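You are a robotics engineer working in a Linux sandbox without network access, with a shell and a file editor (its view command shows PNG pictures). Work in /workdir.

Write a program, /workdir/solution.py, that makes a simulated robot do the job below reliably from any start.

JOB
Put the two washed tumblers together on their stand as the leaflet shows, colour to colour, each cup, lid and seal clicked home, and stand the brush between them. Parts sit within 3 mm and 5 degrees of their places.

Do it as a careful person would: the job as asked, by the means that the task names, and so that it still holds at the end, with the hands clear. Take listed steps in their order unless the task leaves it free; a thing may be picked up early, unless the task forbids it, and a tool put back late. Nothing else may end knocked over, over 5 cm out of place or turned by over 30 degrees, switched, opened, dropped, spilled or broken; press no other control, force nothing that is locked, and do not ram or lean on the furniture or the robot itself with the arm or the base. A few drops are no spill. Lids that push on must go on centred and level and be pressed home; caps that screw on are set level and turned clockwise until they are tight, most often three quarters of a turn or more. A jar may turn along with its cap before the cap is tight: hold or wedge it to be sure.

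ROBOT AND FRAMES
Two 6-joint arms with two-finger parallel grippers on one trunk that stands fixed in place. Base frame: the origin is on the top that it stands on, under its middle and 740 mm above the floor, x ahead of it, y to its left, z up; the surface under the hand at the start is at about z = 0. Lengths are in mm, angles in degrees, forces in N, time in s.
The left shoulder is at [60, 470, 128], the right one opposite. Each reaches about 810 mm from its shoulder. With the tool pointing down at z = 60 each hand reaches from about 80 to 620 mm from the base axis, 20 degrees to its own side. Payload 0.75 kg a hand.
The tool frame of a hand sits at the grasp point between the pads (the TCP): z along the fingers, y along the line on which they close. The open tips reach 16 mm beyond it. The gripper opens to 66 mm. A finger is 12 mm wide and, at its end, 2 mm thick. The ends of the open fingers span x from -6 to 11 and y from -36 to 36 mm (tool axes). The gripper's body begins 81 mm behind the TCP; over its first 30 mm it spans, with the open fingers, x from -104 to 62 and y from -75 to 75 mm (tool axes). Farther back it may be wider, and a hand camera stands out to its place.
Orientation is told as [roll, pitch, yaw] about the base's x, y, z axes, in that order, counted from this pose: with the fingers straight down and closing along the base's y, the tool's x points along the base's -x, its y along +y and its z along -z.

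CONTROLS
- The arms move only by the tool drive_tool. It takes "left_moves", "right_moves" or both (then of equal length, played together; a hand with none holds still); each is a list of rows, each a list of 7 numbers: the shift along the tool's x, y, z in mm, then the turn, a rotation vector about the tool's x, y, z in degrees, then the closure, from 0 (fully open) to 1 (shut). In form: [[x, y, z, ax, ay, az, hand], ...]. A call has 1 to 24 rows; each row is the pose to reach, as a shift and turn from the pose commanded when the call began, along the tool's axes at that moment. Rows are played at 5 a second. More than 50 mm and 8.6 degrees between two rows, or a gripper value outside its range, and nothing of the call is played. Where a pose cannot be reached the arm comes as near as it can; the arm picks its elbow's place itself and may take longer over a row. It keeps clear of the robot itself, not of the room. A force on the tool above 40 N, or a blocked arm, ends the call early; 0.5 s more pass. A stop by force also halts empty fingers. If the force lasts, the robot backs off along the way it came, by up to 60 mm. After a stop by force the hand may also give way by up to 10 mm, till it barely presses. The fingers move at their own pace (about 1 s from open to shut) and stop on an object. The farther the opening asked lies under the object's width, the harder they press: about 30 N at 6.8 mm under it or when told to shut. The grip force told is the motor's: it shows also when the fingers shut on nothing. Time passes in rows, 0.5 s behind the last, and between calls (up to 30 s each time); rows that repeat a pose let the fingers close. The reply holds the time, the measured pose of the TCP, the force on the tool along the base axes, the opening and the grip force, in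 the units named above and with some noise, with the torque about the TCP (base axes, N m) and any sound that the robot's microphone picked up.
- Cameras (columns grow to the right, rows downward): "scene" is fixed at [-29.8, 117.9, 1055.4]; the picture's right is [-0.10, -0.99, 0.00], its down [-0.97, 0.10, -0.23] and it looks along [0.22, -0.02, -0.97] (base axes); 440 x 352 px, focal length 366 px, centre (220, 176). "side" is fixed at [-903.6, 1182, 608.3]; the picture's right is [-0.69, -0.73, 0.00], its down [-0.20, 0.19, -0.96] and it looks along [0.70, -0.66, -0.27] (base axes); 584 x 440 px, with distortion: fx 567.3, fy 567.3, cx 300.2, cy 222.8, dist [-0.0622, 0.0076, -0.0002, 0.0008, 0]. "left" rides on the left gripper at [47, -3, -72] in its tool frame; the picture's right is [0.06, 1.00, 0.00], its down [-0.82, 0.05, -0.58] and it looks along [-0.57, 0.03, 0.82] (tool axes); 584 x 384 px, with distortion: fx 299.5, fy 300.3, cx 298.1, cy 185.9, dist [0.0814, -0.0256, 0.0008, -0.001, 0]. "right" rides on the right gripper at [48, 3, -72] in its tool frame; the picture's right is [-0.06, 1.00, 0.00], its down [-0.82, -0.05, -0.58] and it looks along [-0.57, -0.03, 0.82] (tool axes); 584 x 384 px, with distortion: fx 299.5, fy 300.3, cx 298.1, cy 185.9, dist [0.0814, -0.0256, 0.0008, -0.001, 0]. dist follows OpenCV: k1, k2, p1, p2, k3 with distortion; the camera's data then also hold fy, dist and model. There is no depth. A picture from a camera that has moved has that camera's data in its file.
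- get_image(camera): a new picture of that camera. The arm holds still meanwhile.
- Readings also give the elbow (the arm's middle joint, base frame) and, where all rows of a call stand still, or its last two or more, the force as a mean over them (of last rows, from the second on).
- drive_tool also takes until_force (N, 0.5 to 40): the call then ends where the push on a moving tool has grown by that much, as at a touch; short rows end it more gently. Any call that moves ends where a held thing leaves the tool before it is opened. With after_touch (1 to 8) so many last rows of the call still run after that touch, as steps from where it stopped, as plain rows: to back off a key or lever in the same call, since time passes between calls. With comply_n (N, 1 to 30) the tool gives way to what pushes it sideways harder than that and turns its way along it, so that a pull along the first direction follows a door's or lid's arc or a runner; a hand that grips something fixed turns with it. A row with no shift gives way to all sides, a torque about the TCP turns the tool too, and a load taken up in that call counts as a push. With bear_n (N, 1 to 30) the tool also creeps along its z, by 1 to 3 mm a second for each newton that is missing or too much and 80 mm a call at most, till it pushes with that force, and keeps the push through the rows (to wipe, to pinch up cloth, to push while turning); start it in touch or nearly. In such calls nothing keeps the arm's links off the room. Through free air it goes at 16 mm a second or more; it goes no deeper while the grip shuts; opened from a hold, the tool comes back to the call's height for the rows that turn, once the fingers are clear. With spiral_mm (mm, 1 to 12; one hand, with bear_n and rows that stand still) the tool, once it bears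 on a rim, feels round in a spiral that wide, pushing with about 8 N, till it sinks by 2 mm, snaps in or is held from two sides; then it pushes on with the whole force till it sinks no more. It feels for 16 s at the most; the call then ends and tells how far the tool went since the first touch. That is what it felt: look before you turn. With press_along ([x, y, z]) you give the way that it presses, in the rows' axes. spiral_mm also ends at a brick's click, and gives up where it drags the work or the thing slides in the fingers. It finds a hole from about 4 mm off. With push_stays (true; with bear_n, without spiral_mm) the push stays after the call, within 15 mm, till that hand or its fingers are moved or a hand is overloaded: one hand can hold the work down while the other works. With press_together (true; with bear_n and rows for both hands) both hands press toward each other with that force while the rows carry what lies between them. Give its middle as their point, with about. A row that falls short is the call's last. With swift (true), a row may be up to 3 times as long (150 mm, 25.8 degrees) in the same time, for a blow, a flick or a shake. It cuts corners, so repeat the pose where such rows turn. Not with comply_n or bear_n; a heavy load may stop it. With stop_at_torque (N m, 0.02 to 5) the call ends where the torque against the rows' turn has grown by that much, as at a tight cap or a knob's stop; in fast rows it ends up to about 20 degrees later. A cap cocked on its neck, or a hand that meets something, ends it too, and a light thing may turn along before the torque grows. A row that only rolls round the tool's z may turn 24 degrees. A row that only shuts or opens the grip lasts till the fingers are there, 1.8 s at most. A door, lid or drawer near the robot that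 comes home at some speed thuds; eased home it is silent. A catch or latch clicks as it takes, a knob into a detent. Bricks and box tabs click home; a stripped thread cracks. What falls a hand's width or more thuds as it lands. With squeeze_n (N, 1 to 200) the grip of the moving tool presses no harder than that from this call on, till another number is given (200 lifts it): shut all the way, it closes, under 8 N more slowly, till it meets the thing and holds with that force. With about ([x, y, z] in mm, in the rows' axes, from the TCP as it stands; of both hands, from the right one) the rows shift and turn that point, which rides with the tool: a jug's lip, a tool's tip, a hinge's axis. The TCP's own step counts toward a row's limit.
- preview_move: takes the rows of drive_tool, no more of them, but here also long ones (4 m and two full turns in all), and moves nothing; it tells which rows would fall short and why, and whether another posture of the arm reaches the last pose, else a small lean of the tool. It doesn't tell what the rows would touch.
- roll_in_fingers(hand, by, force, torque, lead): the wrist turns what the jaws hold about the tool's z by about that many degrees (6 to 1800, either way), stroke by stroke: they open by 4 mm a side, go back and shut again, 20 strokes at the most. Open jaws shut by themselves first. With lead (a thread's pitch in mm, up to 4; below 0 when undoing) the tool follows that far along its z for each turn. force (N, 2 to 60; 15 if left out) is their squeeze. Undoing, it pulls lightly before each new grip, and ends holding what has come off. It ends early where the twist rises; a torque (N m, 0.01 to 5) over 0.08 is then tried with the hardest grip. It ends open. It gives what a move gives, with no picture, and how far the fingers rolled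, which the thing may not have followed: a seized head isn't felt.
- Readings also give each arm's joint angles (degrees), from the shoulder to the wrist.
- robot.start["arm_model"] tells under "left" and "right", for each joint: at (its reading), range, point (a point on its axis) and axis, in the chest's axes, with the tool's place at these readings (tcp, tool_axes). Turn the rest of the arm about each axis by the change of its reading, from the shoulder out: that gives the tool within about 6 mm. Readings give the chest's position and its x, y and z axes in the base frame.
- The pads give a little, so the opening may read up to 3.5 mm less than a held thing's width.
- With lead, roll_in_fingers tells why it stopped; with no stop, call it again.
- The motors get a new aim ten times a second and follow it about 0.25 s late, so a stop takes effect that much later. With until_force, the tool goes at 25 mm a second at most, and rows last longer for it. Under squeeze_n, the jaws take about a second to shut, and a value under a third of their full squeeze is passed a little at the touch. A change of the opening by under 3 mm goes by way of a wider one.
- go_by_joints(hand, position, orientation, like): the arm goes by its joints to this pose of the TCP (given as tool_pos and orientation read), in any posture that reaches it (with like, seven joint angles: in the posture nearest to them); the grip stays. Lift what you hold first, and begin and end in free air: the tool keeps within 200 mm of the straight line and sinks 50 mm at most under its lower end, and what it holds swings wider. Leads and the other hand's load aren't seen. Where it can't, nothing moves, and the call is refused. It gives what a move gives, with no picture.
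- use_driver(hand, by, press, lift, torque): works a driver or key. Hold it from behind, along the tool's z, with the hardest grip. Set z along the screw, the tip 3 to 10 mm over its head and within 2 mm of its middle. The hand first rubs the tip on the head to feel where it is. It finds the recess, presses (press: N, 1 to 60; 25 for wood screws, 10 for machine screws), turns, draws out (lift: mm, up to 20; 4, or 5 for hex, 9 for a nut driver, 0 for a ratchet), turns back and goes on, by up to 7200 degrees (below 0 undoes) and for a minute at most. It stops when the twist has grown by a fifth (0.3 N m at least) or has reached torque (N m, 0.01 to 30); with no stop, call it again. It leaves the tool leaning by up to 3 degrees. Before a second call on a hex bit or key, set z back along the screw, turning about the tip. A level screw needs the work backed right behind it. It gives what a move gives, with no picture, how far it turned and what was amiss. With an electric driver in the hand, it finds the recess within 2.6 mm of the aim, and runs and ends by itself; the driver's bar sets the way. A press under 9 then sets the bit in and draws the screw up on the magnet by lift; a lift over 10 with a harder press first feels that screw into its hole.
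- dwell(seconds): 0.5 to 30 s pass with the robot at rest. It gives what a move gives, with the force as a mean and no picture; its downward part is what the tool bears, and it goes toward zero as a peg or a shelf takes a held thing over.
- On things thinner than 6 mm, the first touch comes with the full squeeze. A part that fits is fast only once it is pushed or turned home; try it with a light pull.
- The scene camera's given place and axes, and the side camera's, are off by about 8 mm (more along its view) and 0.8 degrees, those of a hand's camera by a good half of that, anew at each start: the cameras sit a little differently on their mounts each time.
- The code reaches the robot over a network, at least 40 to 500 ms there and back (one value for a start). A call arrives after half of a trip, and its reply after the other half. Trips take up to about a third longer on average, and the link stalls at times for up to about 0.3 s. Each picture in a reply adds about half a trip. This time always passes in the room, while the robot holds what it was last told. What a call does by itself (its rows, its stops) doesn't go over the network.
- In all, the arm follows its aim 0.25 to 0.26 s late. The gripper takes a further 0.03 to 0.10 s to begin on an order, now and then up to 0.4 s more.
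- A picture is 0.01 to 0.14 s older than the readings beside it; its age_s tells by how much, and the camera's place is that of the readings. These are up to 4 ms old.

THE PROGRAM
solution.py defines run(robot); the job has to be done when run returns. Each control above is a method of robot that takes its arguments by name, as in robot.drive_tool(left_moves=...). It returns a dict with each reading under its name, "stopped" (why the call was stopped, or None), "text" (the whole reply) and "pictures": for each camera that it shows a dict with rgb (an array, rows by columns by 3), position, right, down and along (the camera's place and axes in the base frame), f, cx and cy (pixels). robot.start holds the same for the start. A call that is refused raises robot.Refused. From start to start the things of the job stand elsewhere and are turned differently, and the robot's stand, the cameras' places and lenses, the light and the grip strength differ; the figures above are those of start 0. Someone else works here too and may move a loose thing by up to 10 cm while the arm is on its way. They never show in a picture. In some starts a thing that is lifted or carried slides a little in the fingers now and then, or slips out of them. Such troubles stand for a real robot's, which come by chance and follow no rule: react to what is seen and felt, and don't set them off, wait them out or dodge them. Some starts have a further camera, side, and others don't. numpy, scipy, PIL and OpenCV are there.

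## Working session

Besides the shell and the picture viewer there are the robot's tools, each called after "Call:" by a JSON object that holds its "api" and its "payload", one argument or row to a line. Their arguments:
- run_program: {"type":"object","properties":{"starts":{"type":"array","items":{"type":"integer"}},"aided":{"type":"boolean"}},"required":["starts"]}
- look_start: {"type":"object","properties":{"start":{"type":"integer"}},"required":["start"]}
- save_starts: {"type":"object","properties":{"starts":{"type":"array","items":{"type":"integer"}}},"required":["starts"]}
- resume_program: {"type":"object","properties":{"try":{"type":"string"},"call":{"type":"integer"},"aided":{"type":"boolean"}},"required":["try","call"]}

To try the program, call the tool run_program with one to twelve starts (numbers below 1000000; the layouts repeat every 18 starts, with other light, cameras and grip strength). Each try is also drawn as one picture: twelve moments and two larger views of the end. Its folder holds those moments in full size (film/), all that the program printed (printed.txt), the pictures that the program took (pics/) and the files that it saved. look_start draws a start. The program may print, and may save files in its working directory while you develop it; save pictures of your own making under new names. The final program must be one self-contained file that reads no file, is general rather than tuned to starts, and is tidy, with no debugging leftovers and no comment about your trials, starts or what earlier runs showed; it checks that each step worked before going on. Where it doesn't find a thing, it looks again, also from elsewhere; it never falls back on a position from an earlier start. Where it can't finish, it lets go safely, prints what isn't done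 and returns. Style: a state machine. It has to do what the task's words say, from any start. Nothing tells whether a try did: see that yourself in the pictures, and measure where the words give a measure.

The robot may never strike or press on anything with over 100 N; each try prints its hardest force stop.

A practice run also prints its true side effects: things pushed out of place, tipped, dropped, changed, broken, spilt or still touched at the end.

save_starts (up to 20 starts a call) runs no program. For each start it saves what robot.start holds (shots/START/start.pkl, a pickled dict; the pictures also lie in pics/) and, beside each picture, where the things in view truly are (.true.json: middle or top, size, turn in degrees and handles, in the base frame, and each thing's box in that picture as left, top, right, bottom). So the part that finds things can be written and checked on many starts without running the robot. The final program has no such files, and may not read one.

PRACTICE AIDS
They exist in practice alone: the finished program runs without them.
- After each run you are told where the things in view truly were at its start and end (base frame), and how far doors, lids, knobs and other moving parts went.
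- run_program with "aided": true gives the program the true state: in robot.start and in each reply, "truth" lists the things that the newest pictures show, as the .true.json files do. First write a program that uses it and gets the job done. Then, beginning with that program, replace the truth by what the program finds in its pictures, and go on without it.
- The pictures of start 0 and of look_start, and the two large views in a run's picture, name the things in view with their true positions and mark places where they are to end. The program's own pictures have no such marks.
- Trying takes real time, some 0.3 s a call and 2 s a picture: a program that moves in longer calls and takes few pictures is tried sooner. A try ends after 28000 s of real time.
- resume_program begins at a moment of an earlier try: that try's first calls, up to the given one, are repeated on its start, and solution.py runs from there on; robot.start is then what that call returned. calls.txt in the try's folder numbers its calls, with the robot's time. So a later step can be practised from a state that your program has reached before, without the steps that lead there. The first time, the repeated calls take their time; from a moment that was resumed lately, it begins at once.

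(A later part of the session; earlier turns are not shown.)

Call:
{"api": "run_program", "payload": {
  "starts": [48,49,50,51,52,53,54,55,56,57,58,59],
  "aided": true
}}

```text
start 48: the program ran to its end; ended at 806 s after 493 calls; force stops 0; side effects: none; picture: runs/025_start48/film.png
truly, at the start (base frame, mm): tumbler stand middle [297.0, -75.0, 29.0], turned 3.0 degrees; teal silicone boot middle [191.0, -247.0, 15.0], turned 58.0 degrees; teal straw middle [322.0, -542.0, 18.0], turned -64.0 degrees; orange silicone boot middle [223.0, 310.0, 15.0], turned 26.0 degrees; orange straw middle [284.0, -463.0, 18.0], turned -64.0 degrees; straw brush middle [320.0, -493.0, 19.0], turned -64.0 degrees; teal tumbler middle [348.0, 44.0, 53.0], turned -107.0 degrees; teal tumbler lid middle [217.0, 96.0, 11.0], turned 50.0 degrees; teal straw seal middle [335.0, 126.0, 10.0], turned 166.0 degrees; orange tumbler middle [445.0, 137.0, 53.0], turned -68.0 degrees; orange tumbler lid middle [413.0, -241.0, 11.0], turned -64.0 degrees; orange straw seal middle [325.0, -337.0, 10.0], turned -36.0 degrees; leaflet middle [571.0, -154.0, 133.0], turned -91.0 degrees
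truly, at the end (base frame, mm): tumbler stand middle [297.0, -75.0, 29.0], turned 4.0 degrees; teal silicone boot middle [242.0, -85.0, 27.0], turned 58.0 degrees; teal straw middle [243.0, -84.0, 106.0], turned -178.0 degrees; orange silicone boot middle [354.0, -77.0, 27.0], turned 15.0 degrees; orange straw middle [283.0, -462.0, 18.0], turned -64.0 degrees; straw brush middle [294.0, -44.0, 99.0], turned -4.0 degrees; teal tumbler middle [242.0, -85.0, 69.0], turned -143.0 degrees; teal tumbler lid middle [242.0, -85.0, 123.0], turned 30.0 degrees; teal straw seal middle [242.0, -85.0, 136.0], turned -58.0 degrees; orange tumbler middle [354.0, -77.0, 69.0], turned -98.0 degrees; orange tumbler lid middle [354.0, -77.0, 123.0], turned -176.0 degrees; orange straw seal middle [465.0, -196.0, 15.0], turned 126.0 degrees; straw rest middle [302.0, -501.0, 10.0], turned -64.0 degrees
[93 carry] carry (teal cup): dev drop
[198 carry] carry (orange lid): dev drop
[265 carry] carry (teal seal): dev drop
[326 carry] carry (orange seal): dev drop
[353 prepare] prepare (orange seal): no hand can take it to its place
[355 prepare] prepare (orange seal): no hand can take it to its place
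[358 prepare] prepare (orange seal): no hand can take it to its place
[360 prepare] prepare (orange seal): no hand can take it to its place
[362 prepare] prepare (orange seal): no hand can take it to its place
[373 carry] carry (teal straw): dev drop
[387 aim] aim (teal straw): it has swung in the fingers
[493 finish] Not done: orange seal, orange straw
[493 finish] cpu 100 clock 805.8 looks 132

start 49: the program ran to its end; ended at 458 s after 261 calls; force stops 0; side effects: none; picture: runs/025_start49/film.png
truly, at the start (base frame, mm): tumbler stand middle [314.0, -93.0, 29.0], turned -97.0 degrees; teal silicone boot middle [173.0, -143.0, 15.0], turned 54.0 degrees; teal straw middle [242.0, -436.0, 18.0], turned -108.0 degrees; orange silicone boot middle [141.0, 169.0, 15.0], turned 51.0 degrees; orange straw middle [270.0, -353.0, 18.0], turned -108.0 degrees; straw brush middle [274.0, -400.0, 19.0], turned -108.0 degrees; teal tumbler middle [341.0, 118.0, 53.0], turned -107.0 degrees; teal tumbler lid middle [241.0, 148.0, 11.0], turned -133.0 degrees; teal straw seal middle [446.0, 318.0, 10.0], turned -54.0 degrees; orange tumbler middle [344.0, 226.0, 53.0], turned -45.0 degrees; orange tumbler lid middle [376.0, -248.0, 11.0], turned -88.0 degrees; orange straw seal middle [212.0, -252.0, 10.0], turned -65.0 degrees; leaflet middle [560.0, -52.0, 133.0], turned -93.0 degrees; straw rest middle [256.0, -395.0, 10.0], turned -108.0 degrees
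truly, at the end (base frame, mm): tumbler stand middle [314.0, -93.0, 29.0], turned -97.0 degrees; teal silicone boot middle [315.0, -36.0, 27.0], turned 74.0 degrees; teal straw middle [242.0, -436.0, 18.0], turned -108.0 degrees; orange silicone boot middle [301.0, -149.0, 27.0], turned 17.0 degrees; orange straw middle [270.0, -350.0, 18.0], turned -108.0 degrees; straw brush middle [346.0, -97.0, 99.0], turned -126.0 degrees; teal tumbler middle [315.0, -36.0, 69.0], turned -121.0 degrees; teal tumbler lid middle [261.0, 139.0, 11.0], turned -166.0 degrees; teal straw seal middle [446.0, 318.0, 10.0], turned -54.0 degrees; orange tumbler middle [375.0, 53.0, 28.0], turned -141.0 degrees; orange tumbler lid middle [376.0, -248.0, 11.0], turned -88.0 degrees; orange straw seal middle [212.0, -252.0, 10.0], turned -65.0 degrees; straw rest middle [256.0, -394.0, 10.0], turned -108.0 degrees
[26 carry] carry (teal boot): dev drop
[72 grasp] grasp (orange boot): the right hand does not come to rest at its goal
[147 carry] carry (orange cup): dev drop
[153 prepare] prepare (orange cup): no hand can take it to its place
[155 prepare] prepare (orange cup): no hand can take it to its place
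[157 prepare] prepare (orange cup): no hand can take it to its place
[159 prepare] prepare (orange cup): no hand can take it to its place
[161 prepare] prepare (orange cup): no hand can take it to its place
[171 carry] carry (teal lid): dev drop
[175 approach] approach (teal lid): it is not where it was
[179 approach] approach (teal lid): it is not where it was
[183 approach] approach (teal lid): it is not where it was
[187 approach] approach (teal lid): it is not where it was
[191 approach] approach (teal lid): it is not where it was
[205 carry] carry (brush): dev drop
[220 aim] aim (brush): it has swung in the fingers
[261 finish] Not done: orange cup, teal lid, orange lid, teal seal, orange seal, teal straw, orange straw
[261 finish] cpu 55 clock 457.8 looks 72

start 50: the program ran to its end; ended at 619 s after 372 calls; force stops 0; side effects: none; picture: runs/025_start50/film.png
truly, at the start (base frame, mm): tumbler stand middle [405.0, -29.0, 29.0], turned 119.0 degrees; teal silicone boot middle [187.0, -168.0, 15.0], turned -50.0 degrees; teal straw middle [265.0, -481.0, 18.0], turned -85.0 degrees; orange silicone boot middle [207.0, 191.0, 15.0], turned 91.0 degrees; orange straw middle [257.0, -393.0, 18.0], turned -85.0 degrees; straw brush middle [280.0, -435.0, 19.0], turned -85.0 degrees; teal tumbler middle [416.0, 143.0, 53.0], turned -95.0 degrees; teal tumbler lid middle [315.0, 157.0, 11.0], turned 165.0 degrees; teal straw seal middle [300.0, 251.0, 10.0], turned -88.0 degrees; orange tumbler middle [464.0, 266.0, 53.0], turned -112.0 degrees; orange tumbler lid middle [354.0, -189.0, 11.0], turned -93.0 degrees; orange straw seal middle [285.0, -204.0, 10.0], turned -64.0 degrees; leaflet middle [625.0, -86.0, 133.0], turned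 -88.0 degrees
truly, at the end (base frame, mm): tumbler stand middle [405.0, -29.0, 29.0], turned 119.0 degrees; teal silicone boot middle [438.0, -74.0, 27.0], turned -5.0 degrees; teal straw middle [439.0, -74.0, 106.0], turned -14.0 degrees; orange silicone boot middle [352.0, 64.0, 30.0], turned 85.0 degrees; orange straw middle [257.0, -391.0, 18.0], turned -85.0 degrees; straw brush middle [380.0, -44.0, 99.0], turned 110.0 degrees; teal tumbler middle [438.0, -74.0, 69.0], turned -111.0 degrees; teal tumbler lid middle [438.0, -74.0, 123.0], turned -136.0 degrees; teal straw seal middle [438.0, -74.0, 136.0], turned 166.0 degrees; orange tumbler middle [464.0, 266.0, 53.0], turned -112.0 degrees; orange tumbler lid middle [354.0, -189.0, 11.0], turned -93.0 degrees; orange straw seal middle [285.0, -204.0, 10.0], turned -64.0 degrees; straw rest middle [261.0, -435.0, 10.0], turned -85.0 degrees
[50 carry] carry (orange boot): dev drop
[60 prepare] prepare (orange boot): no hand can take it to its place
[68 prepare] prepare (orange boot): no hand can take it to its place
[70 prepare] prepare (orange boot): no hand can take it to its place
[78 prepare] prepare (orange boot): no hand can take it to its place
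[80 prepare] prepare (orange boot): no hand can take it to its place
[243 carry] carry (brush): dev drop
[372 finish] Not done: orange boot, orange cup, orange lid, orange seal, orange straw
[372 finish] cpu 75 clock 618.6 looks 105

start 51: the program ran to its end; ended at 609 s after 353 calls; force stops 0; side effects: none; picture: runs/025_start51/film.png
truly, at the start (base frame, mm): tumbler stand middle [341.0, -138.0, 29.0], turned 60.0 degrees; teal silicone boot middle [169.0, -291.0, 15.0], turned 122.0 degrees; teal straw middle [455.0, -513.0, 18.0], turned -58.0 degrees; orange silicone boot middle [248.0, 23.0, 15.0], turned -173.0 degrees; orange straw middle [408.0, -438.0, 18.0], turned -58.0 degrees; straw brush middle [447.0, -465.0, 19.0], turned -58.0 degrees; teal tumbler middle [408.0, 98.0, 53.0], turned -95.0 degrees; teal tumbler lid middle [254.0, 163.0, 11.0], turned 67.0 degrees; teal straw seal middle [480.0, 290.0, 10.0], turned 37.0 degrees; orange tumbler middle [416.0, 190.0, 53.0], turned -58.0 degrees; orange tumbler lid middle [436.0, -334.0, 11.0], turned -95.0 degrees; orange straw seal middle [242.0, -333.0, 10.0], turned -63.0 degrees; leaflet middle [611.0, -154.0, 133.0], turned -85.0 degrees; straw rest middle [431.0, -476.0, 10.0], turned -58.0 degrees
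truly, at the end (base frame, mm): tumbler stand middle [344.0, -141.0, 29.0], turned 62.0 degrees; teal silicone boot middle [323.0, -193.0, 32.0], turned 116.0 degrees; teal straw middle [455.0, -513.0, 18.0], turned -58.0 degrees; orange silicone boot middle [375.0, -93.0, 27.0], turned 161.0 degrees; orange straw middle [409.0, -439.0, 18.0], turned -58.0 degrees; straw brush middle [317.0, -128.0, 99.0], turned -102.0 degrees; teal tumbler middle [408.0, 98.0, 53.0], turned -95.0 degrees; teal tumbler lid middle [254.0, 163.0, 11.0], turned 67.0 degrees; teal straw seal middle [480.0, 290.0, 10.0], turned 37.0 degrees; orange tumbler middle [375.0, -93.0, 69.0], turned -71.0 degrees; orange tumbler lid middle [375.0, -93.0, 123.0], turned -79.0 degrees; orange straw seal middle [398.0, -428.0, 23.0], turned 149.0 degrees; straw rest middle [431.0, -476.0, 10.0], turned -58.0 degrees
[28 aim] aim (teal boot): it does not show in the fingers
[34 prepare] prepare (teal boot): no hand can take it to its place
[39 prepare] prepare (teal boot): no hand can take it to its place
[43 prepare] prepare (teal boot): no hand can take it to its place
[47 prepare] prepare (teal boot): no hand can take it to its place
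[51 prepare] prepare (teal boot): no hand can take it to its place
[67 carry] carry (orange boot): dev drop
[139 carry] carry (orange lid): dev drop
[187 carry] carry (orange seal): dev drop
[233 search] search (orange seal): the orange seal is nowhere to be seen
[245 prepare] prepare (orange seal): no hand can take it to its place
[258 prepare] prepare (orange seal): no hand can take it to its place
[270 prepare] prepare (orange seal): no hand can take it to its place
[353 finish] Not done: teal boot, teal cup, teal lid, teal seal, orange seal, teal straw, orange straw
[353 finish] cpu 110 clock 608.6 looks 120

start 52: the program ran to its end; ended at 804 s after 512 calls; force stops 0; side effects: none; picture: runs/025_start52/film.png
truly, at the start (base frame, mm): tumbler stand middle [277.0, -12.0, 29.0], turned 141.0 degrees; teal silicone boot middle [458.0, 40.0, 15.0], turned 38.0 degrees; teal straw middle [225.0, -357.0, 18.0], turned -114.0 degrees; orange silicone boot middle [234.0, 155.0, 15.0], turned 160.0 degrees; orange straw middle [260.0, -276.0, 18.0], turned -114.0 degrees; straw brush middle [260.0, -324.0, 19.0], turned -114.0 degrees; teal tumbler middle [332.0, 192.0, 53.0], turned -33.0 degrees; teal tumbler lid middle [306.0, 357.0, 11.0], turned -97.0 degrees; teal straw seal middle [355.0, 441.0, 10.0], turned -112.0 degrees; orange tumbler middle [406.0, 289.0, 53.0], turned -93.0 degrees; orange tumbler lid middle [454.0, -145.0, 11.0], turned 31.0 degrees; orange straw seal middle [265.0, -159.0, 10.0], turned -94.0 degrees; straw rest middle [242.0, -317.0, 10.0], turned -114.0 degrees; leaflet middle [622.0, 111.0, 133.0], turned -88.0 degrees
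truly, at the end (base frame, mm): tumbler stand middle [277.0, -12.0, 29.0], turned 141.0 degrees; teal silicone boot middle [324.0, -42.0, 27.0], turned 38.0 degrees; teal straw middle [324.0, -43.0, 106.0], turned -78.0 degrees; orange silicone boot middle [238.0, 29.0, 27.0], turned 175.0 degrees; orange straw middle [239.0, 29.0, 106.0], turned -30.0 degrees; straw brush middle [257.0, -35.0, 99.0], turned -78.0 degrees; teal tumbler middle [324.0, -42.0, 69.0], turned -48.0 degrees; teal tumbler lid middle [324.0, -42.0, 123.0], turned -127.0 degrees; teal straw seal middle [324.0, -42.0, 136.0], turned -163.0 degrees; orange tumbler middle [238.0, 29.0, 69.0], turned -139.0 degrees; orange tumbler lid middle [238.0, 29.0, 123.0], turned 46.0 degrees; orange straw seal middle [238.0, 29.0, 136.0], turned -47.0 degrees; straw rest middle [242.0, -317.0, 10.0], turned -114.0 degrees
[52 carry] carry (orange boot): dev drop
[251 carry] carry (teal seal): dev drop
[512 finish] All parts are in their places.
[512 finish] cpu 91 clock 803.7 looks 127

start 53: the program ran to its end; ended at 717 s after 499 calls; force stops 0; side effects: none; picture: runs/025_start53/film.png
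truly, at the start (base frame, mm): tumbler stand middle [361.0, -7.0, 29.0], turned -2.0 degrees; teal silicone boot middle [287.0, -160.0, 15.0], turned 149.0 degrees; teal straw middle [314.0, -450.0, 18.0], turned -88.0 degrees; orange silicone boot middle [85.0, 52.0, 15.0], turned -1.0 degrees; orange straw middle [312.0, -362.0, 18.0], turned -88.0 degrees; straw brush middle [332.0, -405.0, 19.0], turned -88.0 degrees; teal tumbler middle [370.0, 116.0, 53.0], turned -110.0 degrees; teal tumbler lid middle [248.0, 245.0, 11.0], turned 174.0 degrees; teal straw seal middle [484.0, 305.0, 10.0], turned -103.0 degrees; orange tumbler middle [464.0, 230.0, 53.0], turned -101.0 degrees; orange tumbler lid middle [416.0, -217.0, 11.0], turned 160.0 degrees; orange straw seal middle [387.0, -302.0, 10.0], turned -84.0 degrees; leaflet middle [598.0, -34.0, 133.0], turned -90.0 degrees; straw rest middle [313.0, -406.0, 10.0], turned -88.0 degrees
truly, at the end (base frame, mm): tumbler stand middle [362.0, -7.0, 29.0], turned -2.0 degrees; teal silicone boot middle [305.0, -10.0, 27.0], turned 149.0 degrees; teal straw middle [304.0, -10.0, 106.0], turned -152.0 degrees; orange silicone boot middle [416.0, -15.0, 27.0], turned -91.0 degrees; orange straw middle [416.0, -14.0, 106.0], turned 31.0 degrees; straw brush middle [362.0, 24.0, 99.0], turned -21.0 degrees; teal tumbler middle [305.0, -10.0, 69.0], turned -123.0 degrees; teal tumbler lid middle [305.0, -10.0, 123.0], turned 159.0 degrees; teal straw seal middle [305.0, -10.0, 136.0], turned -133.0 degrees; orange tumbler middle [416.0, -15.0, 69.0], turned -131.0 degrees; orange tumbler lid middle [416.0, -15.0, 123.0], turned 174.0 degrees; orange straw seal middle [416.0, -15.0, 136.0], turned -101.0 degrees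; straw rest middle [313.0, -406.0, 10.0], turned -88.0 degrees
[79 lift] lift (teal cup): stopped in row 4 (left hand): the held thing left the tool; the commanded pose is now the measured one
[312 carry] carry (teal straw): dev drop
[499 finish] All parts are in their places.
[499 finish] cpu 75 clock 717.4 looks 108

start 54: the program ran to its end; ended at 715 s after 489 calls; force stops 0; side effects: none; picture: runs/025_start54/film.png
truly, at the start (base frame, mm): tumbler stand middle [353.0, 73.0, 29.0], turned -50.0 degrees; teal silicone boot middle [298.0, -89.0, 15.0], turned -76.0 degrees; teal straw middle [210.0, -365.0, 18.0], turned -122.0 degrees; orange silicone boot middle [132.0, 203.0, 15.0], turned -135.0 degrees; orange straw middle [257.0, -291.0, 18.0], turned -122.0 degrees; straw brush middle [250.0, -338.0, 19.0], turned -122.0 degrees; teal tumbler middle [428.0, 236.0, 53.0], turned -112.0 degrees; teal tumbler lid middle [247.0, 300.0, 11.0], turned -123.0 degrees; teal straw seal middle [336.0, 431.0, 10.0], turned -68.0 degrees; orange tumbler middle [494.0, 338.0, 53.0], turned 115.0 degrees; orange tumbler lid middle [430.0, -142.0, 11.0], turned -68.0 degrees; orange straw seal middle [354.0, -186.0, 10.0], turned -101.0 degrees; straw rest middle [233.0, -328.0, 10.0], turned -122.0 degrees
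truly, at the end (base frame, mm): tumbler stand middle [353.0, 73.0, 29.0], turned -50.0 degrees; teal silicone boot middle [313.0, 113.0, 27.0], turned -61.0 degrees; teal straw middle [313.0, 112.0, 106.0], turned -12.0 degrees; orange silicone boot middle [384.0, 27.0, 27.0], turned -121.0 degrees; orange straw middle [384.0, 27.0, 106.0], turned 35.0 degrees; straw brush middle [378.0, 93.0, 99.0], turned -64.0 degrees; teal tumbler middle [313.0, 113.0, 69.0], turned -141.0 degrees; teal tumbler lid middle [313.0, 113.0, 123.0], turned -160.0 degrees; teal straw seal middle [313.0, 113.0, 136.0], turned -102.0 degrees; orange tumbler middle [384.0, 27.0, 69.0], turned 70.0 degrees; orange tumbler lid middle [384.0, 27.0, 123.0], turned -53.0 degrees; orange straw seal middle [384.0, 27.0, 136.0], turned -85.0 degrees; straw rest middle [232.0, -329.0, 10.0], turned -123.0 degrees
[141 carry] carry (teal lid): dev drop
[226 carry] carry (teal seal): dev drop
[319 prepare] prepare (orange straw): no hand can take it to its place
[489 finish] All parts are in their places.
[489 finish] cpu 83 clock 714.9 looks 129

start 55: the program ran to its end; ended at 811 s after 508 calls; force stops 0; side effects: none; picture: runs/025_start55/film.png
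truly, at the start (base frame, mm): tumbler stand middle [316.0, 58.0, 29.0], turned -94.0 degrees; teal silicone boot middle [131.0, -65.0, 15.0], turned 16.0 degrees; teal straw middle [270.0, -390.0, 18.0], turned -72.0 degrees; orange silicone boot middle [434.0, -24.0, 15.0], turned -132.0 degrees; orange straw middle [242.0, -306.0, 18.0], turned -72.0 degrees; straw brush middle [274.0, -341.0, 19.0], turned -72.0 degrees; teal tumbler middle [438.0, 196.0, 53.0], turned -122.0 degrees; teal tumbler lid middle [176.0, 207.0, 11.0], turned -137.0 degrees; teal straw seal middle [358.0, 336.0, 10.0], turned 15.0 degrees; orange tumbler middle [459.0, 291.0, 53.0], turned -91.0 degrees; orange tumbler lid middle [408.0, -189.0, 11.0], turned 67.0 degrees; orange straw seal middle [346.0, -102.0, 10.0], turned -141.0 degrees; leaflet middle [613.0, 54.0, 133.0], turned -91.0 degrees; straw rest middle [256.0, -348.0, 10.0], turned -72.0 degrees
truly, at the end (base frame, mm): tumbler stand middle [316.0, 58.0, 29.0], turned -94.0 degrees; teal silicone boot middle [314.0, 114.0, 27.0], turned 46.0 degrees; teal straw middle [313.0, 113.0, 106.0], turned -75.0 degrees; orange silicone boot middle [306.0, 3.0, 27.0], turned -135.0 degrees; orange straw middle [306.0, 3.0, 106.0], turned 19.0 degrees; straw brush middle [346.0, 56.0, 99.0], turned 7.0 degrees; teal tumbler middle [314.0, 114.0, 69.0], turned -67.0 degrees; teal tumbler lid middle [314.0, 114.0, 123.0], turned -109.0 degrees; teal straw seal middle [314.0, 114.0, 136.0], turned -15.0 degrees; orange tumbler middle [306.0, 3.0, 69.0], turned -120.0 degrees; orange tumbler lid middle [306.0, 3.0, 123.0], turned 81.0 degrees; orange straw seal middle [306.0, 3.0, 136.0], turned -140.0 degrees; straw rest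 middle [256.0, -347.0, 10.0], turned -72.0 degrees
[55 carry] carry (orange boot): dev drop
[90 carry] carry (teal cup): dev drop
[158 carry] carry (teal lid): dev drop
[437 carry] carry (brush): dev drop
[508 finish] All parts are in their places.
[508 finish] cpu 79 clock 811.2 looks 116

start 56: the program ran to its end; ended at 589 s after 353 calls; force stops 0; side effects: none; picture: runs/025_start56/film.png
truly, at the start (base frame, mm): tumbler stand middle [341.0, -94.0, 29.0], turned -83.0 degrees; teal silicone boot middle [176.0, -191.0, 15.0], turned 94.0 degrees; teal straw middle [350.0, -470.0, 18.0], turned -69.0 degrees; orange silicone boot middle [473.0, -89.0, 15.0], turned 58.0 degrees; orange straw middle [318.0, -388.0, 18.0], turned -69.0 degrees; straw brush middle [351.0, -421.0, 19.0], turned -69.0 degrees; teal tumbler middle [464.0, 44.0, 53.0], turned -105.0 degrees; teal tumbler lid middle [162.0, 142.0, 11.0], turned 127.0 degrees; teal straw seal middle [483.0, 251.0, 10.0], turned -101.0 degrees; orange tumbler middle [334.0, 124.0, 53.0], turned -77.0 degrees; orange tumbler lid middle [400.0, -266.0, 11.0], turned -86.0 degrees; orange straw seal middle [282.0, -256.0, 10.0], turned -47.0 degrees; straw rest middle [334.0, -429.0, 10.0], turned -69.0 degrees; leaflet middle [624.0, -70.0, 133.0], turned -90.0 degrees
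truly, at the end (base frame, mm): tumbler stand middle [341.0, -94.0, 29.0], turned -83.0 degrees; teal silicone boot middle [329.0, -39.0, 27.0], turned 105.0 degrees; teal straw middle [350.0, -470.0, 18.0], turned -69.0 degrees; orange silicone boot middle [343.0, -150.0, 27.0], turned 74.0 degrees; orange straw middle [344.0, -150.0, 106.0], turned 166.0 degrees; straw brush middle [372.0, -91.0, 99.0], turned -124.0 degrees; teal tumbler middle [329.0, -39.0, 69.0], turned -120.0 degrees; teal tumbler lid middle [272.0, -102.0, 18.0], turned -83.0 degrees; teal straw seal middle [483.0, 251.0, 10.0], turned -101.0 degrees; orange tumbler middle [343.0, -150.0, 69.0], turned -96.0 degrees; orange tumbler lid middle [343.0, -150.0, 123.0], turned -69.0 degrees; orange straw seal middle [343.0, -150.0, 136.0], turned -16.0 degrees; straw rest middle [334.0, -429.0, 10.0], turned -69.0 degrees
[143 carry] carry (teal lid): dev drop
[157 approach] approach (teal lid): it is not where it was
[161 approach] approach (teal lid): it is not where it was
[165 approach] approach (teal lid): it is not where it was
[169 approach] approach (teal lid): it is not where it was
[173 approach] approach (teal lid): it is not where it was
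[243 carry] carry (orange straw): dev drop
[353 finish] Not done: teal lid, teal seal, teal straw
[353 finish] cpu 68 clock 588.6 looks 96

start 57: the program ran to its end; ended at 814 s after 542 calls; force stops 0; side effects: none; picture: runs/025_start57/film.png
truly, at the start (base frame, mm): tumbler stand middle [366.0, -106.0, 29.0], turned -90.0 degrees; teal silicone boot middle [474.0, -108.0, 15.0], turned -2.0 degrees; teal straw middle [360.0, -507.0, 18.0], turned -78.0 degrees; orange silicone boot middle [270.0, 22.0, 15.0], turned -95.0 degrees; orange straw middle [341.0, -421.0, 18.0], turned -78.0 degrees; straw brush middle [369.0, -459.0, 19.0], turned -78.0 degrees; teal tumbler middle [453.0, 48.0, 53.0], turned -78.0 degrees; teal tumbler lid middle [229.0, 192.0, 11.0], turned -86.0 degrees; teal straw seal middle [355.0, 295.0, 10.0], turned -100.0 degrees; orange tumbler middle [479.0, 160.0, 53.0], turned 64.0 degrees; orange tumbler lid middle [443.0, -304.0, 11.0], turned -102.0 degrees; orange straw seal middle [285.0, -304.0, 10.0], turned -99.0 degrees; leaflet middle [627.0, -139.0, 133.0], turned -89.0 degrees; straw rest middle [351.0, -464.0, 10.0], turned -78.0 degrees
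truly, at the end (base frame, mm): tumbler stand middle [366.0, -106.0, 29.0], turned -90.0 degrees; teal silicone boot middle [360.0, -49.0, 27.0], turned 44.0 degrees; teal straw middle [359.0, -51.0, 106.0], turned -130.0 degrees; orange silicone boot middle [360.0, -161.0, 27.0], turned -124.0 degrees; orange straw middle [361.0, -160.0, 106.0], turned -89.0 degrees; straw brush middle [396.0, -107.0, 99.0], turned -126.0 degrees; teal tumbler middle [360.0, -49.0, 69.0], turned -93.0 degrees; teal tumbler lid middle [360.0, -49.0, 123.0], turned -90.0 degrees; teal straw seal middle [360.0, -49.0, 136.0], turned -167.0 degrees; orange tumbler middle [360.0, -161.0, 69.0], turned -8.0 degrees; orange tumbler lid middle [360.0, -161.0, 123.0], turned -71.0 degrees; orange straw seal middle [360.0, -161.0, 136.0], turned 136.0 degrees; straw rest middle [351.0, -464.0, 10.0], turned -78.0 degrees
[145 carry] carry (teal lid): dev drop
[230 carry] carry (teal seal): dev drop
[270 carry] carry (orange seal): dev drop
[275 approach] approach (orange seal): it is not where it was
[281 approach] approach (orange seal): it is not where it was
[319 carry] carry (teal straw): dev drop
[456 carry] carry (brush): dev drop
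[542 finish] All parts are in their places.
[542 finish] cpu 86 clock 813.7 looks 128

start 58: the program ran to its end; ended at 835 s after 527 calls; force stops 0; side effects: none; picture: runs/025_start58/film.png
truly, at the start (base frame, mm): tumbler stand middle [312.0, -128.0, 29.0], turned -24.0 degrees; teal silicone boot middle [125.0, -285.0, 15.0], turned 172.0 degrees; teal straw middle [315.0, -511.0, 18.0], turned -52.0 degrees; orange silicone boot middle [121.0, -192.0, 15.0], turned -33.0 degrees; orange straw middle [262.0, -441.0, 18.0], turned -52.0 degrees; straw brush middle [303.0, -464.0, 19.0], turned -52.0 degrees; teal tumbler middle [335.0, 38.0, 53.0], turned -85.0 degrees; teal tumbler lid middle [215.0, 151.0, 11.0], turned 11.0 degrees; teal straw seal middle [231.0, 287.0, 10.0], turned -108.0 degrees; orange tumbler middle [376.0, 184.0, 53.0], turned -70.0 degrees; orange tumbler lid middle [385.0, -328.0, 11.0], turned -94.0 degrees; orange straw seal middle [262.0, -335.0, 10.0], turned -97.0 degrees; leaflet middle [558.0, -109.0, 133.0], turned -93.0 degrees; straw rest middle [288.0, -476.0, 10.0], turned -52.0 degrees
truly, at the end (base frame, mm): tumbler stand middle [312.0, -128.0, 29.0], turned -24.0 degrees; teal silicone boot middle [259.0, -111.0, 27.0], turned 141.0 degrees; teal straw middle [259.0, -111.0, 106.0], turned -84.0 degrees; orange silicone boot middle [360.0, -156.0, 27.0], turned -18.0 degrees; orange straw middle [359.0, -157.0, 106.0], turned 14.0 degrees; straw brush middle [324.0, -99.0, 99.0], turned -151.0 degrees; teal tumbler middle [259.0, -111.0, 69.0], turned 134.0 degrees; teal tumbler lid middle [259.0, -111.0, 123.0], turned -4.0 degrees; teal straw seal middle [259.0, -111.0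, 136.0], turned 101.0 degrees; orange tumbler middle [360.0, -156.0, 69.0], turned -130.0 degrees; orange tumbler lid middle [360.0, -156.0, 123.0], turned -19.0 degrees; orange straw seal middle [360.0, -156.0, 136.0], turned -82.0 degrees; straw rest middle [287.0, -475.0, 10.0], turned -52.0 degrees
[85 carry] carry (teal cup): dev drop
[398 approach] approach (brush): it is not where it was
[410 carry] carry (brush): dev drop
[415 approach] approach (brush): it is not where it was
[421 approach] approach (brush): it is not where it was
[527 finish] All parts are in their places.
[527 finish] cpu 89 clock 835.3 looks 128

start 59: the program ran to its end; ended at 673 s after 492 calls; force stops 0; side effects: none; picture: runs/025_start59/film.png
truly, at the start (base frame, mm): tumbler stand middle [352.0, -117.0, 29.0], turned 0.0 degrees; teal silicone boot middle [166.0, 22.0, 15.0], turned 12.0 degrees; teal straw middle [294.0, -454.0, 18.0], turned -120.0 degrees; orange silicone boot middle [200.0, 247.0, 15.0], turned -120.0 degrees; orange straw middle [338.0, -378.0, 18.0], turned -120.0 degrees; straw brush middle [333.0, -424.0, 19.0], turned -120.0 degrees; teal tumbler middle [309.0, 9.0, 53.0], turned -108.0 degrees; teal tumbler lid middle [393.0, 102.0, 11.0], turned 115.0 degrees; teal straw seal middle [304.0, 140.0, 10.0], turned 73.0 degrees; orange tumbler middle [495.0, 209.0, 53.0], turned -62.0 degrees; orange tumbler lid middle [413.0, -270.0, 11.0], turned -88.0 degrees; orange straw seal middle [270.0, -269.0, 10.0], turned -82.0 degrees; leaflet middle [587.0, -75.0, 133.0], turned -90.0 degrees; straw rest middle [316.0, -416.0, 10.0], turned -120.0 degrees
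truly, at the end (base frame, mm): tumbler stand middle [352.0, -116.0, 29.0], turned 0.0 degrees; teal silicone boot middle [297.0, -121.0, 27.0], turned 1.0 degrees; teal straw middle [297.0, -122.0, 106.0], turned 112.0 degrees; orange silicone boot middle [408.0, -121.0, 27.0], turned -11.0 degrees; orange straw middle [343.0, -390.0, 20.0], turned -118.0 degrees; straw brush middle [352.0, -84.0, 99.0], turned -4.0 degrees; teal tumbler middle [297.0, -121.0, 69.0], turned -109.0 degrees; teal tumbler lid middle [297.0, -121.0, 123.0], turned 115.0 degrees; teal straw seal middle [297.0, -121.0, 136.0], turned 56.0 degrees; orange tumbler middle [408.0, -121.0, 69.0], turned -47.0 degrees; orange tumbler lid middle [457.0, -225.0, 11.0], turned -160.0 degrees; orange straw seal middle [270.0, -269.0, 10.0], turned -82.0 degrees; straw rest middle [317.0, -424.0, 10.0], turned -121.0 degrees
[82 insert] insert (orange boot): it does not go in
[232 carry] carry (orange lid): dev drop
[238 approach] approach (orange lid): it is not where it was
[242 approach] approach (orange lid): it is not where it was
[246 approach] approach (orange lid): it is not where it was
[250 approach] approach (orange lid): it is not where it was
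[254 approach] approach (orange lid): it is not where it was
[363 carry] carry (teal straw): dev drop
[492 finish] Not done: orange lid, orange seal, orange straw
[492 finish] cpu 74 clock 672.6 looks 101
```

```bash
cd /workdir && ls && ls runs | tail -30 && wc -l src/*.py
```

```text
__pycache__
dev
pics
runs
shots
solution.py
src
start0
023_start28
023_start33
023_start35
023_start36
023_start37
023_start39
024_start16
024_start33
024_start36
024_start39
024_start40
024_start41
024_start42
024_start43
024_start44
024_start45
024_start46
024_start47
025_start48
025_start49
025_start50
025_start51
025_start52
025_start53
025_start54
025_start55
025_start56
025_start57
025_start58
025_start59
   136 src/a_geometry.py
   196 src/b_shapes.py
   111 src/c_picture.py
   293 src/d_estimate.py
   210 src/e_arm.py
   340 src/f_scene.py
   331 src/g_plan.py
   498 src/h_job.py
  2115 total
```

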